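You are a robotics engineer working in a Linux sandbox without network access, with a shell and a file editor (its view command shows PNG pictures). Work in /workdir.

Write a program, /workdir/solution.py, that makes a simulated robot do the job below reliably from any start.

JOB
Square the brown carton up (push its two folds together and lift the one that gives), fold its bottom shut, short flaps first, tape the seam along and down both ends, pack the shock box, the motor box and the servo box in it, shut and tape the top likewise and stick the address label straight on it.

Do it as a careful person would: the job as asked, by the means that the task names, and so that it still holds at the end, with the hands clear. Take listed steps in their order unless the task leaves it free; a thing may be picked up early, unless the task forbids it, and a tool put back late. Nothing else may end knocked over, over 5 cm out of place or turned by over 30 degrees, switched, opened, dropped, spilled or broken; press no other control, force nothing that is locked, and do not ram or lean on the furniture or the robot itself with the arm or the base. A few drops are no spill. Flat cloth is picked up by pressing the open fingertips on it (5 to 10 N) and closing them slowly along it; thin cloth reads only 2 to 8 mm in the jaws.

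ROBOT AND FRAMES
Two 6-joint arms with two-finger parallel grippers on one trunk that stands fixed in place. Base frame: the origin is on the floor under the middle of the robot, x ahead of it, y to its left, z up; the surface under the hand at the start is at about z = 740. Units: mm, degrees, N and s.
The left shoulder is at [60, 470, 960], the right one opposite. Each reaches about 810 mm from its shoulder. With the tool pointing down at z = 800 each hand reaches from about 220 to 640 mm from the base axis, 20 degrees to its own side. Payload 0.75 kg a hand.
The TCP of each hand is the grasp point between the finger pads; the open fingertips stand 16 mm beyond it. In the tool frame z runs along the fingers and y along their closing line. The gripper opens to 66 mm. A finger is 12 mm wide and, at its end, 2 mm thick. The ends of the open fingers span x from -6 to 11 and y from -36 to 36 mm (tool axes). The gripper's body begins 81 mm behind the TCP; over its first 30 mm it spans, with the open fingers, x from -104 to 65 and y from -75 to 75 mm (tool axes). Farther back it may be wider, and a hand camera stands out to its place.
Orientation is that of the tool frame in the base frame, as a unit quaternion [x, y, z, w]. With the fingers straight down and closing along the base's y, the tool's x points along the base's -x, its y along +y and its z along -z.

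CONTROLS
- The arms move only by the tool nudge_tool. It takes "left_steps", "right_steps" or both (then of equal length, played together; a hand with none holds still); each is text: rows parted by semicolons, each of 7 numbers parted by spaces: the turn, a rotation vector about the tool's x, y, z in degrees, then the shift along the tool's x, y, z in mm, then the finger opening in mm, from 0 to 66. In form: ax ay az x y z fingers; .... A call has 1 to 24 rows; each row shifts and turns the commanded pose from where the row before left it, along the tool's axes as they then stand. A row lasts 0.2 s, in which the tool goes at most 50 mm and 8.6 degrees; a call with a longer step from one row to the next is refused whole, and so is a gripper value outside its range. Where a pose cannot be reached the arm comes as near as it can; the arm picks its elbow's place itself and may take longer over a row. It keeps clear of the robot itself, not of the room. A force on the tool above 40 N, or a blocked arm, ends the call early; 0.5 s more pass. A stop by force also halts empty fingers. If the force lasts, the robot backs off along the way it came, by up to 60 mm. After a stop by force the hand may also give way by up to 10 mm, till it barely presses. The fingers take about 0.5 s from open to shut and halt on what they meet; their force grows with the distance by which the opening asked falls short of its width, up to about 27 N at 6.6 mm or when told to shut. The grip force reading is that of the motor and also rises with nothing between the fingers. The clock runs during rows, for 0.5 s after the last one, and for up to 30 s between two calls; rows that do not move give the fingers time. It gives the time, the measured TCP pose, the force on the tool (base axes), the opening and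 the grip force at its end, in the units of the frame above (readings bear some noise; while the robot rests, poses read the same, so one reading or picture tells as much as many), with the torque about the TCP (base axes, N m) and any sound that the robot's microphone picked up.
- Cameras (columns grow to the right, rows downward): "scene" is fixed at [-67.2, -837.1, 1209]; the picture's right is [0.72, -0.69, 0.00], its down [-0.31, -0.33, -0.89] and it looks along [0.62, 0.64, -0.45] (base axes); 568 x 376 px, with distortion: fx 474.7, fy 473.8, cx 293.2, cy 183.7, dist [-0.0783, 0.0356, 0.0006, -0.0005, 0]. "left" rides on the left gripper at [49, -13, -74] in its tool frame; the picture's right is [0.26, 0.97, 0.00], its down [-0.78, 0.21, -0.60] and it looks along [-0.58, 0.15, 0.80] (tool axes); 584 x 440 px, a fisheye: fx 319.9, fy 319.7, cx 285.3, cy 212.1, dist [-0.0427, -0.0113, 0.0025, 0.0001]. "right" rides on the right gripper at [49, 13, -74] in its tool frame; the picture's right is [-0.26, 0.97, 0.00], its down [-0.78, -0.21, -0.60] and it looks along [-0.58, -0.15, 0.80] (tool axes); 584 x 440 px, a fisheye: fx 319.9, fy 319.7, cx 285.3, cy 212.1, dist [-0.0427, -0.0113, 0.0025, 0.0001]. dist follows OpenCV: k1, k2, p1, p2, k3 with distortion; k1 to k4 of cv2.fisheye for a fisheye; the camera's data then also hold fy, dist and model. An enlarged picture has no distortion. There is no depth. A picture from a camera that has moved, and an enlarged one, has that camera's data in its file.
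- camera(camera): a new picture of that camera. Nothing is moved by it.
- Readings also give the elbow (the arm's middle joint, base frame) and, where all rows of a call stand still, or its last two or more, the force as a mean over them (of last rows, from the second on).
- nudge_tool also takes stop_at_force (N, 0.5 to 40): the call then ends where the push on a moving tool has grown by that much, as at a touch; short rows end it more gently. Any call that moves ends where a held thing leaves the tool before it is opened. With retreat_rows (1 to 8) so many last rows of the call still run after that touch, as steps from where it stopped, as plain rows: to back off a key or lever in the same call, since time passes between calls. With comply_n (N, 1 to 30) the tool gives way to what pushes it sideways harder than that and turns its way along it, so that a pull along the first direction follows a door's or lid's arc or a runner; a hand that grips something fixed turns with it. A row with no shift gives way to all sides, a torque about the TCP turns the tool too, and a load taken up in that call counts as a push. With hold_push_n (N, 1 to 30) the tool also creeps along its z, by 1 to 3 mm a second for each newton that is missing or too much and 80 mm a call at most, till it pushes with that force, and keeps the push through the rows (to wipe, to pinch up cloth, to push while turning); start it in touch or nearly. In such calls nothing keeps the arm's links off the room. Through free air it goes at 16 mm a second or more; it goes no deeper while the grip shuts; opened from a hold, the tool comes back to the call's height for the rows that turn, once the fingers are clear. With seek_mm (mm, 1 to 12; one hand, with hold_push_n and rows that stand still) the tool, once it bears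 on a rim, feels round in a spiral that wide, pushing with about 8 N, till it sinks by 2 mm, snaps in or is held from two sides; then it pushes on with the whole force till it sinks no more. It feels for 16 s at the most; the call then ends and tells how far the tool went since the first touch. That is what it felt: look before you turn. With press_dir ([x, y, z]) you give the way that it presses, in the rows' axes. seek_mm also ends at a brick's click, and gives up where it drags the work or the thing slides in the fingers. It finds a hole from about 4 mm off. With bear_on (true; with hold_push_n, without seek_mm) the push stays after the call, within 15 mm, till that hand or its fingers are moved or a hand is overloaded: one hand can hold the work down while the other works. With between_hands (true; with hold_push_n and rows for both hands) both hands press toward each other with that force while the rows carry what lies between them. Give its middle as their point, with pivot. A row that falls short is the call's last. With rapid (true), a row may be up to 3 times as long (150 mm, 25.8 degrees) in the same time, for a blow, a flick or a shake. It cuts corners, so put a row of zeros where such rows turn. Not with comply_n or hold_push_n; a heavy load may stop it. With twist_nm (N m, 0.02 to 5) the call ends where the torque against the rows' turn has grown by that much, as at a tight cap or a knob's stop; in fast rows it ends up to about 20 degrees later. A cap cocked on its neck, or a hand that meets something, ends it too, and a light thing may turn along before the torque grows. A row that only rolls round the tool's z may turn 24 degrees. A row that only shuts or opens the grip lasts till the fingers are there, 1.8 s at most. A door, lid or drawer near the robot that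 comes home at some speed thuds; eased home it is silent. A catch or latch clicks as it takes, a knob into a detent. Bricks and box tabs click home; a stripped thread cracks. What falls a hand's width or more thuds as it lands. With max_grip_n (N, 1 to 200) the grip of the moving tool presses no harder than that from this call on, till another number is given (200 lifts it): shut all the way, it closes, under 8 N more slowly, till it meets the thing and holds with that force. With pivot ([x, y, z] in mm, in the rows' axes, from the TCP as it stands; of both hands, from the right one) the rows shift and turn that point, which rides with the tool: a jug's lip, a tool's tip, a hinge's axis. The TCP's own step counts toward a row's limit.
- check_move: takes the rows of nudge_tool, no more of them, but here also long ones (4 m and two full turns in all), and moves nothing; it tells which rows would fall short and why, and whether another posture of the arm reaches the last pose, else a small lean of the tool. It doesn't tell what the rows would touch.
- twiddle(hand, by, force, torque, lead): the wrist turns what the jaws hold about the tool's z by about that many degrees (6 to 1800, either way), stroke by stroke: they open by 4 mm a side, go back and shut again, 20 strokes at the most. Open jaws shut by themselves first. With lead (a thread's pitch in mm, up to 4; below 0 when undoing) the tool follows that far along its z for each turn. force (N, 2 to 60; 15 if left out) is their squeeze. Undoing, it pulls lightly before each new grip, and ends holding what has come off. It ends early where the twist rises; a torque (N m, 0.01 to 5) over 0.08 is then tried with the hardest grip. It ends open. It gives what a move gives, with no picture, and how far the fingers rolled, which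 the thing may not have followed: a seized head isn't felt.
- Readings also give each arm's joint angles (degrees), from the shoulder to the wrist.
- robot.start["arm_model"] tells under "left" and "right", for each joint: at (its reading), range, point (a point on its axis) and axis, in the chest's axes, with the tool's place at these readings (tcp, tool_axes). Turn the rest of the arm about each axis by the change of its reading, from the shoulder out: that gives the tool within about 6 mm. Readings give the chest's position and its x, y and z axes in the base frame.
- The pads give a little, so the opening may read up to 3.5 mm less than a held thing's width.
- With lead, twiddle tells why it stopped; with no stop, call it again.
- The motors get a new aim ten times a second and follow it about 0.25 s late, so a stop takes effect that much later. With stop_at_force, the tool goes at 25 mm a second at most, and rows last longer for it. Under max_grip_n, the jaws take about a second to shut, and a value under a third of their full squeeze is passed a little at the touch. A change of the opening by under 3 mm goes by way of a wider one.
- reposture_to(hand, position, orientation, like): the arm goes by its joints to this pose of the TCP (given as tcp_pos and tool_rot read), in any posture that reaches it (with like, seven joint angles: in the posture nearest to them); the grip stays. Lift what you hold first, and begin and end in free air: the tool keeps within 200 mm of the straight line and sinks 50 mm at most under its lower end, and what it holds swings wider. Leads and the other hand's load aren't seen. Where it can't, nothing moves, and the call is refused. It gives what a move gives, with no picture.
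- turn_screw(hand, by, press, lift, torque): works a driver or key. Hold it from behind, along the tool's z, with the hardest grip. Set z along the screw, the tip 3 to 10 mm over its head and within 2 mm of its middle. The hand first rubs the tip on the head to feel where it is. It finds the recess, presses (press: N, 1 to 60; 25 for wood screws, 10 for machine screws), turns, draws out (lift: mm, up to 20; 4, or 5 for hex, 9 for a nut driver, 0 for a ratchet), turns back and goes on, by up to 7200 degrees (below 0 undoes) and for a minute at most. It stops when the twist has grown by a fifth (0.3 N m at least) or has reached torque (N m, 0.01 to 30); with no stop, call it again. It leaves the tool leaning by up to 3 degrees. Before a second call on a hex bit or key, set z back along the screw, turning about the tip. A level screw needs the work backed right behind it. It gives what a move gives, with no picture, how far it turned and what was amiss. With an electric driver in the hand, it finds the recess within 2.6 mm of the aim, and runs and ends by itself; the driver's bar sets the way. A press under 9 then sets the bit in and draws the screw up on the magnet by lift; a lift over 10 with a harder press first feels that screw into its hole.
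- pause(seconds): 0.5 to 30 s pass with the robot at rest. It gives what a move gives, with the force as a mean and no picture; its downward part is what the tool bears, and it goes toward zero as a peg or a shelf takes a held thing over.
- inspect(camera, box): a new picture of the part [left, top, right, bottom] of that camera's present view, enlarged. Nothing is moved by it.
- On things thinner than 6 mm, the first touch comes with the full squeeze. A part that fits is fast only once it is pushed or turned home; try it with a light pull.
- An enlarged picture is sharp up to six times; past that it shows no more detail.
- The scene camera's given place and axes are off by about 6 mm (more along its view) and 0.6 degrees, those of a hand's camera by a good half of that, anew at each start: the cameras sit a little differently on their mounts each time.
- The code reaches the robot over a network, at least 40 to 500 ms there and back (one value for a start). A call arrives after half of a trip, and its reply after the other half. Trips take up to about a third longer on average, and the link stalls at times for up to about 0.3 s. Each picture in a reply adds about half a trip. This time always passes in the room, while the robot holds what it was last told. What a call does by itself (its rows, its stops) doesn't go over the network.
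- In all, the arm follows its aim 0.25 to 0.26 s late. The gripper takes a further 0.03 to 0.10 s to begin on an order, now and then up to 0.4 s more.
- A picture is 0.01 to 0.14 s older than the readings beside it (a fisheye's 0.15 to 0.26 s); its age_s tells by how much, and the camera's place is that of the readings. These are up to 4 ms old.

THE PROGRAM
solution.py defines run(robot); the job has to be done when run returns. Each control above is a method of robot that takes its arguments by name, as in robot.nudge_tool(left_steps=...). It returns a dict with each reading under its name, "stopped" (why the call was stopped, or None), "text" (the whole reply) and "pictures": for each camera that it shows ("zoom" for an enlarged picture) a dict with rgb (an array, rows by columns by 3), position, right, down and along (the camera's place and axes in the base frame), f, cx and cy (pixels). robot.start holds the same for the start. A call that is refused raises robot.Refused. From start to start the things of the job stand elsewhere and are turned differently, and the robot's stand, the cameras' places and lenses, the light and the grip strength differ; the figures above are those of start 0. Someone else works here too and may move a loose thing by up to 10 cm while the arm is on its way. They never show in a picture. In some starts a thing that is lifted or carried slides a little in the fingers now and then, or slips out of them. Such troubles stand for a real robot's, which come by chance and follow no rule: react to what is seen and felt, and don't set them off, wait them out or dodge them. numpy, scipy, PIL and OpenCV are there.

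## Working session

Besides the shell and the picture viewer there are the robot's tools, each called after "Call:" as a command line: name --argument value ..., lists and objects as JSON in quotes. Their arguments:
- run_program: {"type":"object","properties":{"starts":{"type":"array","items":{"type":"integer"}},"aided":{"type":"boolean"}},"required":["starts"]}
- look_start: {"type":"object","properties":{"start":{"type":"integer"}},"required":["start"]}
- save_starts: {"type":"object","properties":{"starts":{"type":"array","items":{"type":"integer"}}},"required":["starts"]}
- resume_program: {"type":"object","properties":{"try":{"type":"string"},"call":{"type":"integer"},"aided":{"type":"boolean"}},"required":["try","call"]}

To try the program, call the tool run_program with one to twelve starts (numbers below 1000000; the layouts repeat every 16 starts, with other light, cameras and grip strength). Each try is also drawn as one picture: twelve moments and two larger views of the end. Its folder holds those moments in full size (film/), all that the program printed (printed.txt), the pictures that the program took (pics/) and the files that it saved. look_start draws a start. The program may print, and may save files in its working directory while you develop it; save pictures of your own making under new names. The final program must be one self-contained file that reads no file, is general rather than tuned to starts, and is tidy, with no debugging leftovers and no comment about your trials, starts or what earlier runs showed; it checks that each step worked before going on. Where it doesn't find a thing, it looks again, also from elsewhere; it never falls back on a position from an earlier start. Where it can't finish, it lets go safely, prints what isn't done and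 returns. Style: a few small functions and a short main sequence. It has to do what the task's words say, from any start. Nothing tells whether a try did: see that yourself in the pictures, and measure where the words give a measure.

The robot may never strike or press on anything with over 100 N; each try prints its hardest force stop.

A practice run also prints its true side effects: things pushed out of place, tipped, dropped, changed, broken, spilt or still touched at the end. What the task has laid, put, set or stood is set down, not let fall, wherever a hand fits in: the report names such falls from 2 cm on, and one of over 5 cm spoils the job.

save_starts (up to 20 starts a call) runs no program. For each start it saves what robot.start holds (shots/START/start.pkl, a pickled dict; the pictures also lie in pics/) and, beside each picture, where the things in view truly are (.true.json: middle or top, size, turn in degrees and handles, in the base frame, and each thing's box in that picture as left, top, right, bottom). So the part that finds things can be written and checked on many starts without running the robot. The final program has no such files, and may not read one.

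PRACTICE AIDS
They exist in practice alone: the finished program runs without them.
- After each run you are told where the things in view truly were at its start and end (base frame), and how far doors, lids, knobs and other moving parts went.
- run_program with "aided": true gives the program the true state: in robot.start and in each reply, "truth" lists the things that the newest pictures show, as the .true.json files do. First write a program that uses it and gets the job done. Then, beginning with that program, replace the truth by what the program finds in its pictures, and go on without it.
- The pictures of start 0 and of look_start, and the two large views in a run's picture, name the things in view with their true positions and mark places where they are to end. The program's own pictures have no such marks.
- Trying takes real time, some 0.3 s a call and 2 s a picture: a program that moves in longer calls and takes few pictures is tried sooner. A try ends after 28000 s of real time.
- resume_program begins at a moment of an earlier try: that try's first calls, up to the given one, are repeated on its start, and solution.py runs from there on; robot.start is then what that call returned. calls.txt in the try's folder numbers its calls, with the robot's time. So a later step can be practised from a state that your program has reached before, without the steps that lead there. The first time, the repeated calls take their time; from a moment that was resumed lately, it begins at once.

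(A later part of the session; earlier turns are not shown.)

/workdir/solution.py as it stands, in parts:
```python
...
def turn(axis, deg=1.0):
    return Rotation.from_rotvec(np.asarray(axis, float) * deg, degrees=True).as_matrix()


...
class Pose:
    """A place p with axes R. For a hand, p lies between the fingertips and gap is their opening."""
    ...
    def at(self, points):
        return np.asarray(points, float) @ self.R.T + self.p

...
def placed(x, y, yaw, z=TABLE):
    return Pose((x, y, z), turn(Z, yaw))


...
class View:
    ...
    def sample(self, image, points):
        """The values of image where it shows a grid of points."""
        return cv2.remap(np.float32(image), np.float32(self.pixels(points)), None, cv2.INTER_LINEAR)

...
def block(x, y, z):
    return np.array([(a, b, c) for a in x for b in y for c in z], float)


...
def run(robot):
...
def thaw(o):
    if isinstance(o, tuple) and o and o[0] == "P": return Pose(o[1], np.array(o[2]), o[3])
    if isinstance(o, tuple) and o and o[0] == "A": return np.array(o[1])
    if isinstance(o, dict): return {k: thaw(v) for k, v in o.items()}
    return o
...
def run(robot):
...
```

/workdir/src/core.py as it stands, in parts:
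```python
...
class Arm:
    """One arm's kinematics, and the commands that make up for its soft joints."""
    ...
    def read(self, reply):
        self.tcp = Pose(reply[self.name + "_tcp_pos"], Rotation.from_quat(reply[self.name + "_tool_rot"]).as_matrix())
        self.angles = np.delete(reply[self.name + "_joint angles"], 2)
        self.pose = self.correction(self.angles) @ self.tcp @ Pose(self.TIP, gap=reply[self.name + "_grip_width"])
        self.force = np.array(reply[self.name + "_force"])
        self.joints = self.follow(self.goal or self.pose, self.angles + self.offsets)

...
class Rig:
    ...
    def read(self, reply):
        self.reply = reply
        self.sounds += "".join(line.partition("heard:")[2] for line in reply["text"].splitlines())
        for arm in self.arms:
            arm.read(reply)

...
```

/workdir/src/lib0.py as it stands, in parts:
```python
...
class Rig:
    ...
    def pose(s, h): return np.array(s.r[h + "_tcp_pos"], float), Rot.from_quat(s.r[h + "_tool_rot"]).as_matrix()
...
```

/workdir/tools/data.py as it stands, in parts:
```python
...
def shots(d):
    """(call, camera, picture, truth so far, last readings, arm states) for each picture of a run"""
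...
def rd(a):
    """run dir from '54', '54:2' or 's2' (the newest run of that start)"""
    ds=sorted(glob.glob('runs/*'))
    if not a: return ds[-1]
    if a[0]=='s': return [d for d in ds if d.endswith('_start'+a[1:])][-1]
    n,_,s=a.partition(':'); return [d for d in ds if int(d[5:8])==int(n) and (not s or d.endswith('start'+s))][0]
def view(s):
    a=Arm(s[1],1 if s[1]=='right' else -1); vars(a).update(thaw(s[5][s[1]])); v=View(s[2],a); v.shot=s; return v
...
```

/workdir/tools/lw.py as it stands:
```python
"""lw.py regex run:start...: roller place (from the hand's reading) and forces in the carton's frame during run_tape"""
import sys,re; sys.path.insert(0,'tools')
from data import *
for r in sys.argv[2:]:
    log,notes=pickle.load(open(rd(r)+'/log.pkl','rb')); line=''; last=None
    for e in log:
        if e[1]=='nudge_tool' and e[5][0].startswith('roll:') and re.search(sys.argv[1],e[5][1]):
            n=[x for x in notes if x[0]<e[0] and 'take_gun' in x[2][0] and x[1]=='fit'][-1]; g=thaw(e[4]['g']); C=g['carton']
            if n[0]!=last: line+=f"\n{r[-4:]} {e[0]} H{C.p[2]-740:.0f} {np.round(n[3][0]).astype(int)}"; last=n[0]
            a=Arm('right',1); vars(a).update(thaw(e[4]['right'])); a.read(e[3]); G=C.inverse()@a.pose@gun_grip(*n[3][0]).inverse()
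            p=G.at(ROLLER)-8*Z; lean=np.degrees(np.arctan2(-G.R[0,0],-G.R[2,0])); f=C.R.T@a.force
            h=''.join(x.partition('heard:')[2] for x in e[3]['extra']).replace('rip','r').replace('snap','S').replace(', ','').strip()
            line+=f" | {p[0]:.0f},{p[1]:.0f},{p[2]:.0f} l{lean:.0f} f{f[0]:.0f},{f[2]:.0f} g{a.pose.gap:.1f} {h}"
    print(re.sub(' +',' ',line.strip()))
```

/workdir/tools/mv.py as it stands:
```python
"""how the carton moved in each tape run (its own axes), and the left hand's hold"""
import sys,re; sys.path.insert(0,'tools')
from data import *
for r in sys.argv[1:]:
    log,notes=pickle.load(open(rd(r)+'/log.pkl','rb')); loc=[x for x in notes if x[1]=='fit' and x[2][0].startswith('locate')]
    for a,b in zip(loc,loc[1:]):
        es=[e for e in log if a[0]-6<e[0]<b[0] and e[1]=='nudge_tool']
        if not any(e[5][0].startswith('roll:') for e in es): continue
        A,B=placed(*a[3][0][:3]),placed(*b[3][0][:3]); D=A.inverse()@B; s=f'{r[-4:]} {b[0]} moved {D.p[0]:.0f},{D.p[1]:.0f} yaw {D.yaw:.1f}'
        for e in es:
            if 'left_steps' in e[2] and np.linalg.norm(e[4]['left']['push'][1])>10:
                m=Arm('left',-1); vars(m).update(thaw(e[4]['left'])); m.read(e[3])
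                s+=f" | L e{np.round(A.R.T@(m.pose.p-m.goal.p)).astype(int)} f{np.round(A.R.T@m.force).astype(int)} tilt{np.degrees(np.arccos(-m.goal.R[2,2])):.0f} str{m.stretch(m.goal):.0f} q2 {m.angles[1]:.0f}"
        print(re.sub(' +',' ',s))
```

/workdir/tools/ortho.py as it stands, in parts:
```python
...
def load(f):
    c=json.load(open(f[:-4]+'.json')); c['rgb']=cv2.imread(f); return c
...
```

View /workdir/tmp/m.jpg

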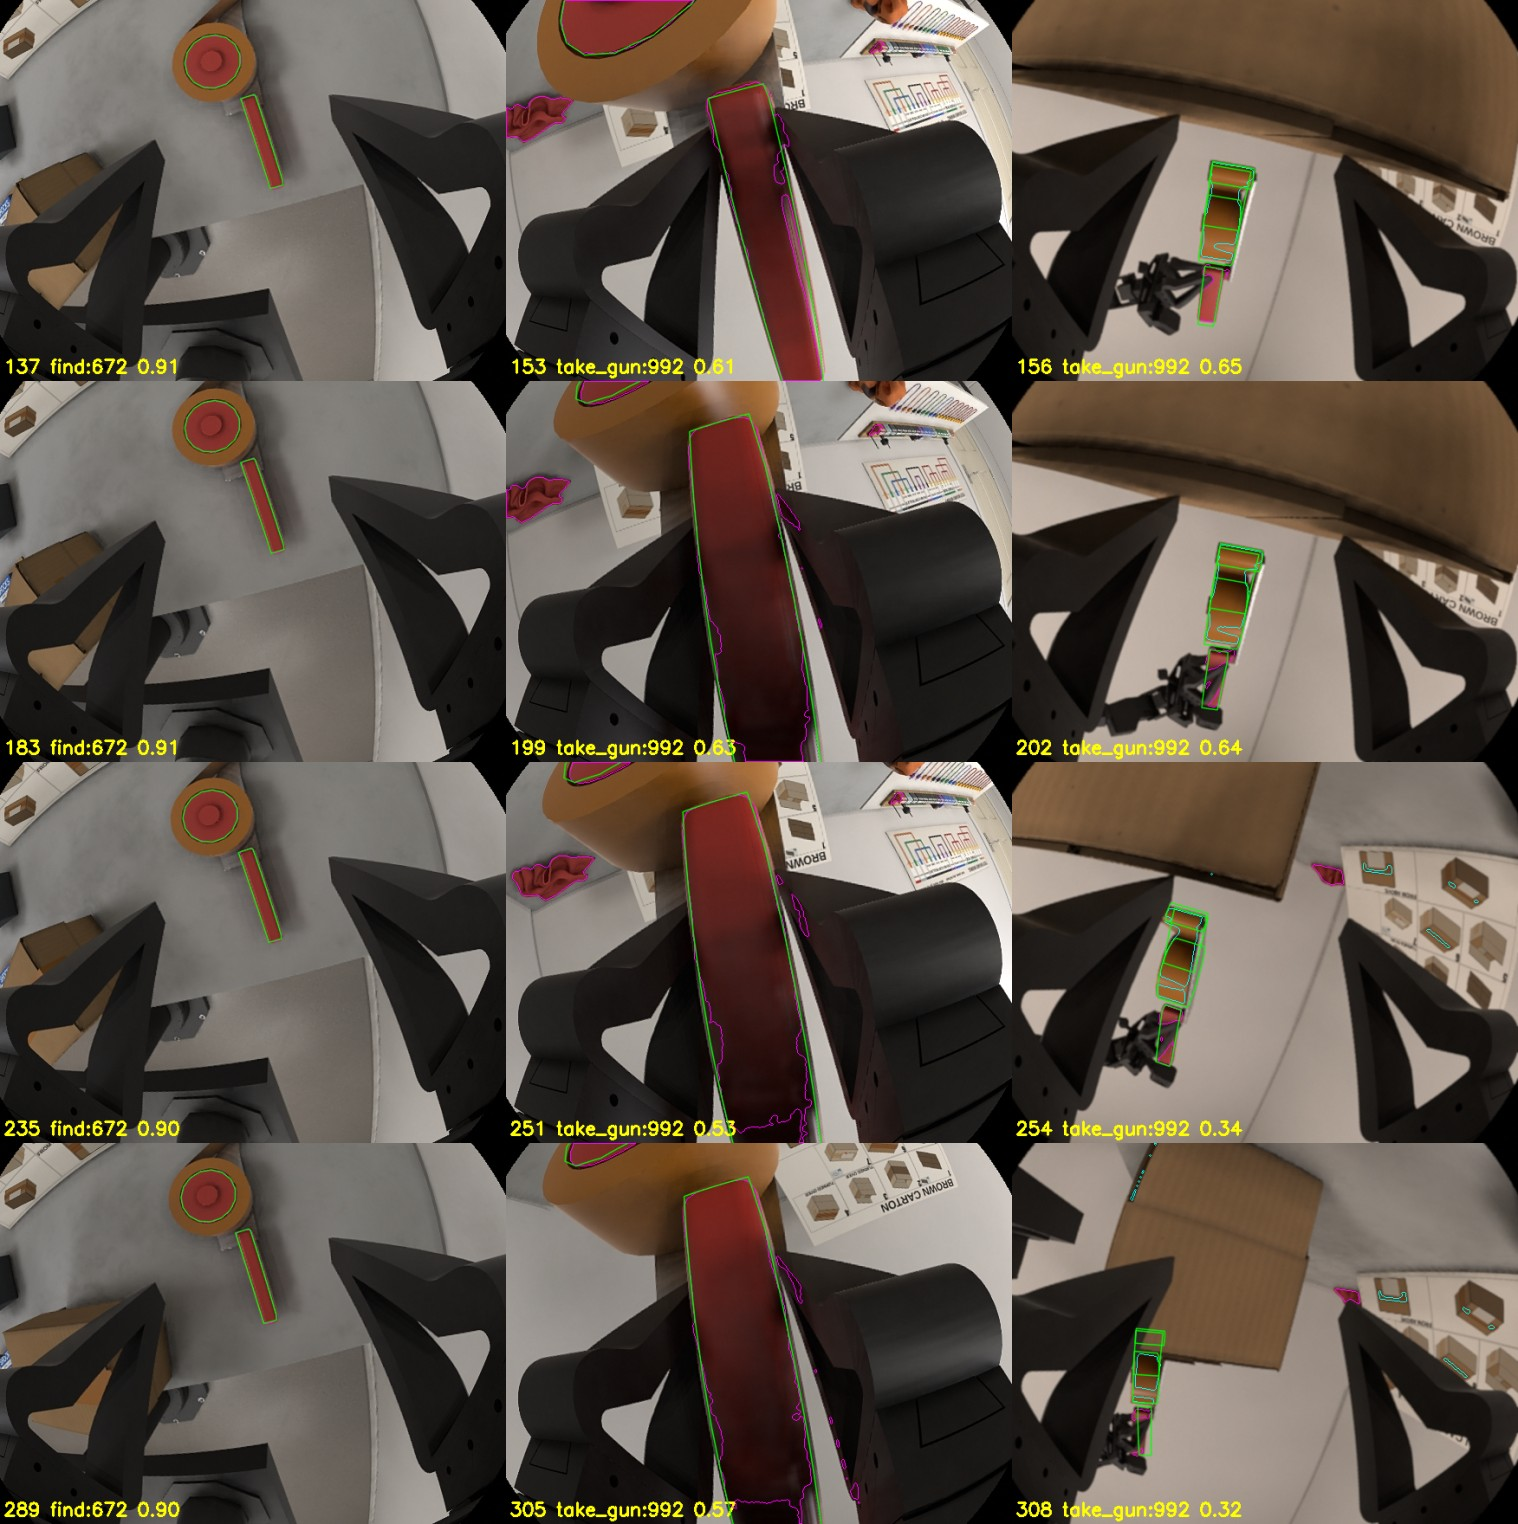

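```bash
cd /workdir; cat tools/data.py | head -60; cat > tools/amb.py <<'E'
"""amb.py run...: tape colour against the card beside it, down both ends and along the seam"""
import sys,glob; sys.path.insert(0,'tools')
from data import *
for r in sys.argv[1:]:
  for d in sorted(glob.glob(f'runs/{int(r):03}_*')):
    log,notes=pickle.load(open(d+'/log.pkl','rb')); S=shots(d); seen=set()
    for c,k,w,(o) in notes:
        if k!='fit' or not w[0].startswith('locate') or 'check_tape' not in ' '.join(w): continue
        ss=[s for s in S if 0<=c-s[0]<2 and s[1] in('left','right')]; H=thaw(ss[0][5]['g'])['carton'].p[2]
        if (H,) in seen and 'ALL' not in os.environ: continue
        seen.add((H,)); C=placed(*o[0][:3],H); line=f'{d[-4:]} {c} H{H-740:.0f}'
        for s in ss:
            v=view(s); E=C@Pose(R=turn(Z,180*(s[1]=='left')))@Pose(-104*X)
            f=lambda P:np.median(v.sample(v.strength,E.at(P)[None]))
            side=f(block((-4,),(-55,-45,45,55),range(-50,-5,5)))
            line+=f' | {s[1][0]} {side:.2f}: '+' '.join(f'{f(block((-4,),(-8,0,8),(z-2,z,z+2)))/side*10:.0f}' for z in range(-8,-70,-8))
            side=f(block(range(20,100,10),(-55,-45,45,55),(6,)))
            line+=f' top {side:.2f}: '+' '.join(f'{f(block(range(x,x+30,5),(-10,-6,6,10),(6,)))/side*10:.0f}' for x in (10,40,70,100))
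        print(line)
E
python3 tools/amb.py 65 64; grep -n "take on the left end\|is not cut" solution.py | cut -c1-60; python3 tools/lw.py ':102[5-9]' 65:1608 65:1612 65:1605 | cut -c1-330
```

```text
import sys,json,pickle,glob,os,cv2,numpy as np
exec(''.join(open(f'src/{p}.py').read() for p in ('core','vision','job') if os.path.exists(f'src/{p}.py')))
np.set_printoptions(precision=1,suppress=True,linewidth=220)
def shots(d):
    """(call, camera, picture, truth so far, last readings, arm states) for each picture of a run"""
    log=pickle.load(open(d+'/log.pkl','rb')); log=log[0] if isinstance(log,tuple) else log; T={}; out=[]; rd=None
    fs=[f for f in sorted(glob.glob(d+'/pics/*.png'),key=lambda f:int(os.path.basename(f).split('_')[0])) if '/000_' not in f]
    es=[e for e in log if e[1] in('camera','inspect')]; fs=fs[-len(es):]; k=0
    for e in log:
        if 'left_tcp_pos' in e[3]: rd=e[3]
        if e[1] in('camera','inspect'):
            T={**T,**{t['name'].replace('brown carton ',''):dict(t,call=e[0]) for t in e[3].get('truth',[])}}
            c=json.load(open(fs[k][:-4]+'.json')); c['rgb']=cv2.imread(fs[k])[...,::-1]; c['file']=fs[k]; k+=1
            out.append((e[0],e[2]['camera'] if e[1]=='camera' else 'zoom',c,T,rd,e[4],e[5:] and e[5]))
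    return out
def draw(im,v,solids,col=(0,255,0)):
    for s in solids:
        c=v.pose.inverse().at(s); n=len(c); sides=np.cross(c[:,None],c).reshape(-1,3)
        for k in np.where(((sides@c.T).max(1)<1e-3)&sides.any(1))[0]:
            cv2.polylines(im,[np.int32(np.clip(v.pixels(np.linspace(s[k//n],s[k%n],12)),-999,999)*8)],False,col,1,cv2.LINE_AA,3)
def sheet(ims,cols=4,scale=.7,f='tmp/m.jpg'):
    ims=[cv2.resize(i,(int(584*scale),int(440*scale)),interpolation=cv2.INTER_AREA) for i in ims]; ims+=[ims[0]*0]*(-len(ims)%cols)
    cv2.imwrite(f,np.vstack([np.hstack(ims[i:i+cols]) for i in range(0,len(ims),cols)]),[1,90])
def bgr(c,label=''):
    im=np.ascontiguousarray(c['rgb'][...,::-1]); cv2.putText(im,str(label),(4,430),0,.7,(0,255,255),2); return im

ARMS={'left':Arm('left',-1),'right':Arm('right',1)}
def mkview(s):
    a=ARMS[s[1]]; a.angles=np.delete(s[4][s[1]+'_joint angles'],2); v=View(s[2],a); v.shot=s; return v
def cal(d):
    """calibrate ARMS from a survey run (cached)"""
    f='tmp/cal_'+os.path.basename(d)+'.pkl'
    S=shots(d); Ls=[mkview(s) for s in S if s[1]=='left']; Rs=[mkview(s) for s in S if s[1]=='right']
    if not os.path.exists(f):
        for a in ARMS.values(): a.offsets=np.zeros(6); a.mount=Pose()
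        [v.place() for v in Ls+Rs]
        V=[Rs[i] for i in (8,1,2,7,6,5,3)]+[Ls[i] for i in (1,4,7,2,8,10,9)]
        print('cal',calibrate(list(ARMS.values()),V,find_flat(V[:7])[0]))
        pickle.dump([(a.offsets,a.mount.p,a.mount.R) for a in ARMS.values()],open(f,'wb'))
    for a,(o,p,R) in zip(ARMS.values(),pickle.load(open(f,'rb'))): a.offsets,a.mount=o,Pose(p,R)
    [v.place() for v in Ls+Rs]; return Ls,Rs,S[-1][3]
def show(v,model,label=''):
    im=bgr(v.shot[2],label)
    for (c,s),col in zip(model.items(),((255,0,255),(255,255,0))):
        cv2.drawContours(im,cv2.findContours(v.mask(c),cv2.RETR_EXTERNAL,cv2.CHAIN_APPROX_NONE)[0],-1,col,1); draw(im,v,s)
    return im

exec(open('src/dbg.py').read().split('def state')[0])
def rd(a):
    """run dir from '54', '54:2' or 's2' (the newest run of that start)"""
    ds=sorted(glob.glob('runs/*'))
    if not a: return ds[-1]
    if a[0]=='s': return [d for d in ds if d.endswith('_start'+a[1:])][-1]
    n,_,s=a.partition(':'); return [d for d in ds if int(d[5:8])==int(n) and (not s or d.endswith('start'+s))][0]
def view(s):
    a=Arm(s[1],1 if s[1]=='right' else -1); vars(a).update(thaw(s[5][s[1]])); v=View(s[2],a); v.shot=s; return v
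def wh(w,n=2): return ' '.join(x.split(':')[0][:12]+':'+x.split(':')[1] for x in w[:n])
1600 186 H171 | l 0.36: 25 24 23 23 23 22 13 10 top 0.36: 25 25 24 23 | r 0.39: 13 12 13 13 13 13 12 11 top 0.36: 12 7 5 4
1600 530 H101 | l 0.36: 10 10 10 10 12 22 23 21 top 0.36: 24 25 24 23 | r 0.42: 15 15 15 15 15 16 15 15 top 0.36: 5 4 5 8
1601 185 H171 | l 0.36: 25 25 25 24 24 23 15 10 top 0.37: 25 25 25 24 | r 0.39: 17 17 17 17 18 17 11 10 top 0.36: 4 5 7 10
1601 612 H101 | l 0.35: 24 21 11 10 12 21 24 22 top 0.36: 25 25 24 24 | r 0.40: 16 16 16 17 17 17 17 17 top 0.36: 3 5 7 11
1605 214 H171 | l 0.36: 29 29 28 28 28 26 15 10 top 0.37: 25 24 23 23 | r 0.38: 12 12 12 13 13 12 12 11 top 0.35: 10 6 4 4
1605 493 H101 | l 0.36: 29 29 28 27 18 22 24 23 top 0.36: 25 25 24 23 | r 0.41: 16 16 16 16 16 16 16 16 top 0.36: 4 4 5 7
1608 239 H171 | l 0.36: 28 26 26 25 24 24 17 10 top 0.37: 24 24 24 23 | r 0.38: 18 18 18 18 18 17 12 10 top 0.35: 5 4 4 6
1608 532 H101 | l 0.35: 24 23 22 22 21 21 20 19 top 0.36: 24 24 24 23 | r 0.40: 18 18 18 18 18 18 18 17 top 0.36: 4 5 7 11
1612 233 H171 | l 0.37: 28 27 21 11 10 10 10 10 top 0.36: 25 26 25 24 | r 0.39: 17 16 16 16 16 16 12 10 top 0.35: 8 5 4 5
1614 187 H171 | l 0.36: 27 27 27 27 27 23 13 10 top 0.36: 24 25 24 23 | r 0.40: 14 14 14 13 14 13 12 10 top 0.35: 7 5 5 6
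1614 579 H101 | l 0.36: 10 10 10 10 15 25 25 23 top 0.36: 24 25 24 24 | r 0.40: 16 16 16 16 16 16 16 15 top 0.36: 5 6 9 12
art9 487 H101 | l 0.36: 24 22 22 22 21 21 20 20 top 0.37: 24 24 23 23 | r 0.41: 19 19 19 19 18 19 18 18 top 0.37: 11 12 14 16
1027:    require("rip" in roll(3, -8, 0, *[(118, -2, steep)]
1028:    require(any("snap" in roll(5, -6, 0, (118, -45, lea
1608 166 H171 [50 12 -4] | 131,3,1 l59 f-9,-6 g21.8 | 130,3,-1 l66 f-9,-5 g21.8 | 101,2,-34 l67 f5,-2 g24.2 r | 95,1,-41 l47 f10,-3 g24.2 | 98,1,-40 l39 f9,-1 g24.2 | 102,2,-39 l32 f11,1 g24.2 | 105,-1,-39 l24 f10,3 g24.2 
1608 220 H171 [51 13 -4] | 132,2,3 l60 f-9,-5 g22.0 | 130,3,-2 l65 f-9,-5 g22.0 | 105,1,-37 l67 f7,-2 g25.0 r | 99,2,-39 l46 f12,-2 g25.0 S | 149,1,-33 l24 f7,-3 g24.1 
1608 513 H101 [50 12 -3] | 130,4,2 l59 f-9,-4 g22.1 | 130,4,-1 l66 f-10,-3 g22.1 | 103,5,-38 l67 f4,-2 g26.2 rrSr | 99,2,-40 l46 f11,-4 g26.2 S | 151,2,-34 l25 f8,-5 g23.7
1612 214 H171 [48 8 -5] | 133,3,4 l59 f-9,-5 g21.6 | 132,2,0 l65 f-8,-4 g21.6 | 102,4,-34 l67 f5,-2 g22.8 r | 97,4,-41 l46 f10,-5 g22.9 S | 152,1,-31 l24 f6,-4 g22.7 
1612 510 H101 [49 11 -4] | 131,6,3 l59 f-8,-4 g21.6 | 129,6,0 l66 f-8,-4 g21.6 | 111,3,-9 l71 f16,9 g22.4 
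1612 561 H101 [50 9 -3] | 129,4,1 l59 f-5,-3 g21.9 | 128,4,-1 l65 f-8,-3 g21.9 | 107,1,-8 l72 f13,10 g22.6 
1612 611 H101 [50 10 -3] | 130,3,2 l59 f-7,-3 g21.8 | 130,4,-0 l66 f-8,-3 g21.8 | 108,1,-9 l72 f13,10 g22.7
1605 195 H171 [52 13 -2] | 130,3,1 l59 f-7,-5 g21.9 | 130,1,-1 l66 f-7,-5 g21.9 | 108,3,-39 l67 f9,-1 g23.2 rr | 102,3,-43 l46 f11,-4 g23.2 S | 149,-1,-33 l24 f6,-2 g23.3 
1605 472 H101 [51 9 -4] | 130,2,4 l59 f-7,-4 g21.6 | 129,2,2 l66 f-7,-4 g21.6 | 108,1,-13 l71 f9,7 g22.9 r | 112,-8,-10 l48 f16,13 g23.0 | 110,-14,-7 l40 f13,17 g22.6 | 98,-8,-27 l33 f10,6 g21.9 SrS | 146,1,-32 l24 f1,-6 g21.8
```

```bash
cd /workdir; python3 tools/mv.py 65:1600 65:1601 65:1605 65:1608 65:1612 65:1614 | cut -c1-200; python3 tools/lw.py ':102[7-8]' 65:1600 65:1601 65:1614 65:1615 64:9| cut -c1-250
```

```text
1600 186 moved -3,2 yaw -0.1 | L e[ 2 -4 5] f[-4 0 20] tilt60 str567 q2 51 | L e[2 0 4] f[-1 0 23] tilt58 str575 q2 52
1600 475 moved 1,0 yaw 0.1 | L e[ 3 -2 0] f[-6 1 20] tilt54 str570 q2 57 | L e[2 0 0] f[ 1 1 19] tilt58 str558 q2 56
1600 530 moved -22,-2 yaw 2.8 | L e[ 1 -1 0] f[ 1 0 19] tilt58 str557 q2 56
1601 185 moved -5,3 yaw -0.9 | L e[ 2 -8 1] f[-3 0 22] tilt48 str561 q2 46 | L e[1 2 2] f[-5 -1 22] tilt50 str546 q2 43
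1601 502 moved -8,-2 yaw 1.8 | L e[ 5 -7 -2] f[-3 0 19] tilt48 str549 q2 50 | L e[ 5 1 -2] f[-1 0 18] tilt50 str543 q2 49
1601 555 moved -5,2 yaw -0.6 | L e[ 5 3 -2] f[-3 -2 18] tilt50 str546 q2 50
1601 612 moved -11,4 yaw -0.8 | L e[ 6 4 -2] f[-4 -1 18] tilt50 str553 q2 52
1605 214 moved -7,-3 yaw 1.3 | L e[ 2 -3 3] f[-7 3 22] tilt60 str569 q2 51 | L e[ 2 -2 3] f[-8 -2 21] tilt58 str577 q2 53
1605 493 moved -24,-6 yaw 5.0 | L e[ 4 -7 -1] f[ 8 0 20] tilt54 str570 q2 56 | L e[ 3 1 -1] f[-2 -1 17] tilt58 str556 q2 54
1608 185 moved -0,-1 yaw -0.0 | L e[ 2 -11 1] f[-8 0 22] tilt48 str571 q2 48 | L e[ 2 -2 2] f[-4 -1 22] tilt50 str550 q2 44
1608 239 moved 2,11 yaw -6.2 | L e[1 1 2] f[-3 0 21] tilt50 str550 q2 44
1608 532 moved 2,1 yaw -0.3 | L e[ 4 -13 -3] f[-1 -1 23] tilt48 str550 q2 50 | L e[ 5 -4 -3] f[ 2 0 18] tilt50 str554 q2 52
1612 178 moved 2,-1 yaw -0.1 | L e[ 2 -4 3] f[-8 2 22] tilt60 str567 q2 51
1612 233 moved -9,1 yaw 0.7 | L e[1 0 3] f[-5 -1 20] tilt58 str569 q2 52
1612 525 moved -5,-1 yaw 1.0 | L e[ 3 -6 -1] f[-1 0 22] tilt54 str571 q2 58 | L e[ 5 0 -1] f[-6 -1 20] tilt50 str564 q2 55
1612 576 moved -5,6 yaw -1.9 | L e[ 4 1 -1] f[-4 -2 19] tilt50 str567 q2 56
1612 626 moved -6,7 yaw -2.2 | L e[ 2 -2 0] f[ 2 0 18] tilt65 str547 q2 56
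1614 187 moved -10,-3 yaw 0.2 | L e[ 2 -6 3] f[-8 1 24] tilt48 str566 q2 47 | L e[3 1 3] f[-5 -2 23] tilt50 str555 q2 44
1614 473 moved -7,-3 yaw 1.7 | L e[ 2 -12 0] f[-6 2 21] tilt48 str556 q2 51 | L e[ 3 -3 0] f[-1 -1 20] tilt50 str547 q2 50
1614 523 moved -10,5 yaw -0.6 | L e[ 3 -1 0] f[-3 -1 19] tilt50 str549 q2 51
1614 579 moved -20,5 yaw 0.5 | L e[ 2 -1 0] f[-5 -1 22] tilt50 str561 q2 53
1600 169 H171 [50 13 -2] | 108,3,-38 l67 f6,-1 g24.0 rr | 103,3,-42 l46 f10,-6 g24.3 S
1600 461 H101 [48 14 -5] | 94,-6,-15 l72 f8,6 g22.3 
1600 513 H101 [51 13 -3] | 110,4,-13 l71 f15,9 g22.6 r | 89,3,-40 l47 f8,-6 g23.0 S
1601 168 H171 [38 13 -6] | 106,2,-34 l68 f7,-2 g23.5 rrr | 100,0,-43 l46 f10,-6 g23.5 S
1601 488 H101 [39 10 -7] | 112,-3,-1 l73 f13,10 g22.0 
1601 540 H101 [45 12 -4] | 112,-1,-3 l72 f16,10 g21.9 
1601 593 H101 [44 13 -3] | 110,-0,-2 l73 f15,12 g21.8 r | 113,-8,-2 l49 f17,16 g21.9 | 113,-13,-1 l42 f15,20 g21.9 | 106,-6,-25 l32 f11,8 g22.1 S
1614 170 H171 [50 16 0] | 106,1,-37 l67 f5,-2 g23.6 rr | 100,1,-43 l46 f11,-5 g23.6 S
1614 460 H101 [52 19 4] | 116,1,-11 l70 f13,8 g22.7 
1614 510 H101 [52 16 -3] | 114,1,-11 l71 f14,8 g22.9 
1614 560 H101 [52 14 -2] | 114,1,-14 l71 f14,8 g22.8 r | 118,-8,-10 l47 f16,15 g23.3 | 116,-14,-5 l40 f16,19 g23.0 | 104,-5,-28 l32 f9,9 g21.9 S
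1615 218 H171 [51 7 -3] | 106,1,-11 l71 f14,8 g22.5 
1615 273 H171 [49 5 -7] | 104,0,-8 l72 f12,10 g22.3
```

```bash
cd /workdir; cat > tools/lh.py <<'E'
"""left hand's reading (carton axes) through each tape run"""
import sys,re; sys.path.insert(0,'tools')
from data import *
for r in sys.argv[1:]:
    log,notes=pickle.load(open(rd(r)+'/log.pkl','rb')); line=''; last=None
    for e in log:
        if e[1]=='nudge_tool' and e[5][0].startswith('roll:'):
            n=[x for x in notes if x[0]<e[0] and 'take_gun' in x[2][0] and x[1]=='fit'][-1]; g=thaw(e[4]['g']); C=g['carton']
            if n[0]!=last: line+=f"\n{r[-4:]} {e[0]} H{C.p[2]-740:.0f}"; last=n[0]; prev=None
            a=Arm('left',-1); vars(a).update(thaw(e[4]['left'])); a.read(e[3]); p=C.R.T@(a.pose.p-a.goal.p); f=C.R.T@a.force
            s=f"{p[0]:.0f},{p[1]:.0f} f{f[0]:.0f}"
            if prev is None or abs(p-prev).max()>.7: line+=f" |{e[5][1][-2:]} "+s; prev=p
    print(line.strip())
E
python3 tools/lh.py 65:1612 65:1614 65:1608 | cut -c1-220
```

```text
1612 155 H171 |08 3,-4 f-0
1612 201 H171 |08 2,-4 f0 |24 1,0 f-3
1612 498 H101 |08 2,-6 f0 |24 5,0 f-3
1612 548 H101 |08 5,-2 f1 |24 4,1 f-1 |27 4,2 f4
1612 599 H101 |08 3,1 f1 |24 2,-2 f0
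1612 649 H101 |08 2,-3 f1
1614 156 H171 |08 3,-5 f-1 |24 3,5 f-1 |27 3,3 f-1
1614 446 H101 |08 3,-11 f-1 |24 3,-3 f0
1614 496 H101 |08 2,-6 f-0 |18 3,-5 f0 |24 3,-1 f-3
1614 546 H101 |08 3,-3 f-1 |18 3,-2 f-1 |24 3,-1 f2
1608 154 H171 |08 3,-9 f-1 |24 2,-2 f-3
1608 208 H171 |08 2,-1 f-1 |11 2,-0 f0 |24 1,0 f2
1608 501 H101 |08 4,-11 f0 |24 5,-4 f2
```

```bash
cd /workdir; cat > tools/amb2.py <<'E'
import sys,glob; sys.path.insert(0,'tools')
from data import *
for r in sys.argv[1:]:
  for d in sorted(glob.glob(f'runs/{int(r):03}_*')):
    if not os.path.exists(d+'/log.pkl'): continue
    log,notes=pickle.load(open(d+'/log.pkl','rb')); S=shots(d); seen=set()
    for c,k,w,(o) in notes:
        if k!='fit' or not w[0].startswith('locate') or not('check_tape' in ' '.join(w) or 'tape_seam' in w[1]): continue
        ss=[s for s in S if 0<=c-s[0]<2 and s[1] in('left','right')]; H=thaw(ss[0][5]['g'])['carton'].p[2]
        if (H,) in seen and 'ALL' not in os.environ or len(ss)<2: continue
        seen.add((H,)); C=placed(*o[0][:3],H); line=f'{d[-4:]} {c} H{H-740:.0f}'
        for s in ss:
            v=view(s); E=C@Pose(R=turn(Z,180*(s[1]=='left')))@Pose(-104*X)
            f=lambda P:np.log(np.median(v.sample(v.rgb,E.at(P)[None])[0],0)+4)
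            line+=f' | {s[1][0]} '+' '.join(f'{abs(f(block((-4,),(-8,0,8),(z-2,z,z+2)))-f(block((-4,),(-55,-45,45,55),(z-2,z,z+2)))).max()*100:.0f}' for z in range(-8,-70,-8))
            line+=f' top '+' '.join(f'{abs(f(block(range(x,x+30,5),(-10,-6,6,10),(6,)))-f(block(range(x,x+30,5),(-55,-45,45,55),(6,)))).max()*100:.0f}' for x in (10,40,70))
        print(line)
E
python3 tools/amb2.py 65 64 60 61 57
```

```text
1600 186 H171 | l 66 61 56 55 57 54 13 1 top 68 66 59 | r 18 17 16 13 13 10 6 2 top 14 36 60Traceback (most recent call last):
  File "/workdir/tools/amb2.py", line 8, in <module>
    if k!='fit' or not w[0].startswith('locate') or not('check_tape' in ' '.join(w) or 'tape_seam' in w[1]): continue
                                                                                                      ~^^^
IndexError: list index out of range
```

```bash
cd /workdir; sed -i "s/or 'tape_seam' in w\[1\]/or 'tape_seam' in (w+[''])[1]/" tools/amb2.py; python3 tools/amb2.py 65 64 60 61 57 2>&1 | cut -c1-150
```

```text
1600 186 H171 | l 66 61 56 55 57 54 13 1 top 68 66 59 | r 18 17 16 13 13 10 6 2 top 14 36 60
1600 530 H101 | l 1 1 1 3 5 54 49 42 top 65 66 63 | r 19 22 21 21 19 23 25 21 top 60 63 52
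1601 185 H171 | l 70 65 63 63 60 60 20 3 top 67 69 67 | r 31 29 31 31 35 29 3 2 top 70 63 43
1601 612 H101 | l 62 49 2 2 4 49 55 44 top 66 69 65 | r 28 27 25 31 29 33 31 31 top 68 59 37
1605 214 H171 | l 85 84 77 77 80 76 19 2 top 68 65 59 | r 21 20 17 14 15 13 6 2 top 16 47 69
1605 493 H101 | l 83 81 80 74 28 53 62 57 top 66 67 64 | r 25 22 23 26 22 26 25 27 top 69 70 58
1608 239 H171 | l 79 71 67 63 57 60 34 3 top 63 66 63 | r 35 32 35 34 38 33 7 2 top 62 67 63
1608 532 H101 | l 61 56 52 49 45 42 39 35 top 61 63 63 | r 41 38 35 35 36 36 35 33 top 65 58 36
1612 233 H171 | l 83 79 56 7 1 1 1 1 top 68 71 66 | r 18 18 17 16 18 26 4 2 top 32 54 62
1614 187 H171 | l 79 77 77 76 77 65 7 2 top 63 66 61 | r 15 16 14 13 13 11 5 2 top 37 53 55
1614 579 H101 | l 1 1 1 3 20 71 63 54 top 65 66 65 | r 24 22 24 27 26 29 26 24 top 56 49 25
art9 487 H101 | l 59 53 50 49 46 44 41 36 top 63 62 61 | r 45 44 44 42 42 42 40 41 top 15 12 14
```

```bash
cd /workdir; python3 tools/v.py 65:1605 tm 46 86 | cut -c1-230 | grep -v travel; grep -n "\.skew" src/*.py | cut -c1-100 | grep -v e1_
```

```text
runs/065_start1605 Trouble: a hand cannot reach its place
46 fit find_flat:552 find:672 [ 453.2 -249.7 -4.4] q0.92
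55 x set_down:303 pinch_upper_:776 right hand out of reach, approached as far as the arm can: row 1 (row 1: the arm would meet the robot's body; short by 3.0 mm and 0.0 degrees)
56 FAIL check_reply:287 set_down:303 ('a hand cannot reach its place',)
66 fit find_flat:552 find:672 [ 448.2 -228. -2.9] q0.81
73 fit find_flat:552 find:672 [ 456.7 -251.5 -3.3] q0.91
48 100s pinch_upper_:774 L[ 389 -165 749] e[-0.6 -3.2 8.3] a1 g66.1 f[-5 8 8] R[ 328 -308 782] e[ 0.3 3.1 -0.5] a0 g66.0 f[-1 -2 3]
49 102s pinch_upper_:775 L[ 389 -165 749] e[-0.6 -2.9 7.4] a1 g66.1 f[ 4 -7 20] R[ 328 -308 775] e[ 0.9 4.2 -0.3] a0 g66.0 f[-1 -2 3]
50 104s set_down:303 R[ 328 -308 772] e[ 1.4 4.2 -0.7] a0 g66.0 f[-1 -1 1]
51 105s set_down:303 R[ 328 -308 769] e[ 1. 4. -0.1] a0 g66.0 f[-1 -1 3]
52 106s set_down:303 R[ 328 -308 766] e[ 0.9 3.5 -0.3] a0 g66.0 f[-1 -1 4]
53 108s set_down:303 R[ 328 -308 763] e[ 0.7 3.7 -0.9] a0 g66.0 f[-1 0 4]
54 109s set_down:303 R[ 328 -308 760] e[ 0.7 3. -0.5] a0 g66.0 f[-1 0 2]
55 110s set_down:303 R[ 328 -308 757] e[0.8 3.2 2.6] a0 g66.0 f[-1 -1 3]
57 112s let_go:714 L[ 389 -165 749] e[-0.7 -2.8 7.3] a1 g66.1 f[ 1 -4 22]
58 115s let_go:716 L[ 374 -135 920] e[-0.3 1.1 -8.5] a1 g66.1 f[ 1 0 -4]
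60 117s let_go:714 R[ 329 -305 759] e[0.3 2.9 0.1] a1 g66.0 f[-7 -2 5]
61 120s let_go:716 R[ 337 -306 893] e[ 0.1 -0.2 0.1] a0 g66.0 f[ 1 0 -2]
68 136s slide_into_r:754 R[ 448 -238 750] e[ 0.2 -0.6 1.6] a0 g66.0 f[-2 -1 7]
69 138s slide_into_r:755 R[ 454 -260 750] e[ 1.7 -2.7 1.5] a1 g65.6 f[4 4 5]
70 139s slide_into_r:756 R[ 454 -260 820] e[ 0.7 -1.5 -1. ] a0 g66.0 f[ 0 0 -3]
75 151s pinch_upper_:774 L[ 391 -168 749] e[-0.7 -3. 8.3] a1 g66.1 f[-5 8 8] R[ 333 -313 782] e[0.2 2.7 0. ] a0 g66.0 f[-1 -2 3]
76 153s pinch_upper_:775 L[ 391 -168 749] e[-0.5 -2.8 7.6] a1 g66.1 f[ 4 -8 22] R[ 333 -313 775] e[1.4 2.6 0.2] a0 g66.0 f[-1 -1 3]
77 154s set_down:303 R[ 333 -313 772] e[ 1.9 3.5 -0.5] a0 g66.0 f[-1 -1 3]
78 156s set_down:303 R[ 333 -313 769] e[1.6 3. 0.3] a0 g66.0 f[-1 -2 3]
79 157s set_down:303 R[ 333 -313 766] e[1.5 2.7 1.3] a1 g65.4 f[-4 -2 9]
80 158s set_down:303 R[ 333 -313 763] e[1.1 2.9 3.5] a1 g64.2 f[-11 -4 18]
81 161s pinch_upper_:778 R[ 355 -314 772] e[-0.7 3.1 0.2] a1 g66.0 f[-4 -3 1]
82 162s pinch_upper_:779 R[ 355 -314 772] e[-1.9 2.9 -2.1] a1 g5.4 f[-6 -1 0]
83 166s pinch_upper_:781 R[ 371 -315 809] e[-3.6 1.5 -3.2] a1 g2.8 f[ 0 2 -9]
85 170s pinch_upper_:784 R[ 371 -315 809] e[-0.6 0.9 -0.8] a0 g24.4 f[-2 2 -4]
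86 173s pinch_upper_:785 R[ 391 -316 761] e[ 1.4 1.4 -0.1] a0 g20.0 f[-2 -1 2]
src/job.py:40:        self.gun_home = self.work = self.carton = self.skew = self.flaps = None
src/job.py:119:                self.carton, self.skew, self.flaps = placed(*numbers[:3], TABLE + hei
```

```bash
cd /workdir; python3 - <<'E'
import sys; sys.path.insert(0,'tools')
from data import *
for d in sorted(glob.glob('runs/06[015]_*')):
    log,notes=pickle.load(open(d+'/log.pkl','rb'))
    for a,b in zip(log,log[1:]):
        if a[1]=='nudge_tool' and a[5][0].startswith('set_down') and 'pinch' in a[5][1] and not (b[1]=='nudge_tool' and b[5][0].startswith('set_down')):
            m=Arm('right',1); vars(m).update(thaw(a[4]['right'])); m.read(a[3])
            print(d[5:],a[0],m.pose.p,m.angles,m.offsets,m.force)
E
sed -n 1,40p runs/065_start1605/report.txt 2>/dev/null | cut -c1-300; ls runs/065_start1605
```

```text
060_start0 54 [ 336.3 -394.   768.1] [  37.4   29.6  163.3 -143.9   62.9   99.1] [ 0.9 -0.  -0.1 -1.2 -0.  -0.4] [-12.3  -1.8  21.1]
060_start15 54 [ 337.5 -388.9  768.3] [  41.6   29.5  162.3 -146.8   60.9   97.1] [-1.7 -0.3  0.   3.5  0.7  1.2] [-14.9  -2.1  25.6]
060_start3 54 [ 344.  -376.8  768.3] [ 37.9  29.1 161.7  27.8 -62.8 -88.7] [-1.2 -0.4  0.2  1.4  1.1  4.6] [-14.4  -3.4  24.8]
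060_start9 53 [ 330.5 -235.2  768. ] [ 67.6  29.4 137.7 -98.9  49.7  73.3] [ 0.2 -0.2  0.4 -0.6 -0.7  0.1] [-6.6 -6.  12.5]
061_start0 53 [ 335.9 -391.8  767.9] [  39.4   29.5  162.7 -141.1   62.    99.6] [ 0.8 -0.  -0.2 -1.2 -0.  -0.4] [-13.    0.2  23.7]
061_start15 53 [ 336.3 -389.4  768.2] [  42.2   29.7  162.4 -146.    61.2   97.2] [-1.7 -0.3  0.   3.5  0.7  1.2] [-15.7  -3.1  25. ]
061_start3 52 [ 346.  -376.6  768.3] [  37.9   29.   161.3 -151.7   60.1   91. ] [-1.2 -0.3  0.2  1.4  1.1  4.6] [-11.2  -4.   21.3]
061_start9 52 [ 330.8 -236.2  768.7] [ 67.7  29.6 137.6 -98.9  50.1  74. ] [ 0.1 -0.3  0.4 -0.6 -0.7  0. ] [-6.5 -5.  12.9]
065_start1600 53 [ 334.6 -388.3  767.7] [  40.6   29.   162.6 -139.9   61.    99.6] [ 0.9  0.1 -0.2 -1.2 -0.  -0.6] [-9.9 -1.2 17. ]
065_start1601 52 [ 334.3 -338.   767.8] [  54.5   27.7  155.2 -126.5   52.4   90.2] [-0.6 -0.2  0.3  1.2  1.7  2.7] [-7.6 -2.  14.3]
065_start1605 55 [ 328.7 -305.1  759.2] [  61.8   29.5  149.1 -116.7   53.1   88. ] [-0.7 -0.1  0.2  2.9 -1.7  0.5] [-0.8 -1.2  3.1]
065_start1605 80 [ 333.6 -309.6  766.1] [  60.1   28.1  150.3 -119.3   53.8   87.3] [-0.7 -0.1  0.2  2.9 -1.7  0.5] [-11.1  -4.5  18.3]
065_start1608 52 [ 348.4 -263.9  769.2] [  57.9   27.9  144.9 -116.2   48.    81.3] [ 1.3 -0.2  0.2 -3.3  0.6  0.5] [-10.5  -5.3  17.4]
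065_start1612 52 [ 336.7 -353.2  768.4] [  44.5   28.2  161.1 -145.2   60.9   97. ] [ 0.5  0.1 -0.8  2.1 -1.5 -0.8] [-13.8  -2.7  23.8]
065_start1614 53 [ 335.5 -330.8  767. ] [  52.9   27.8  156.  -127.6   56.1   95. ] [ 0.6  0.3 -0.4 -1.7 -0.8 -1.8] [-12.8  -3.6  23.9]
065_start1615 53 [ 337.2 -387.4  768.2] [  42.3   29.6  162.2 -145.7   61.    97.2] [-1.5 -0.3 -0.   3.5  0.7  1.1] [-13.2  -0.6  22.2]
calls.txt
film
film.png
log.pkl
pics
printed.txt
solution.py
```

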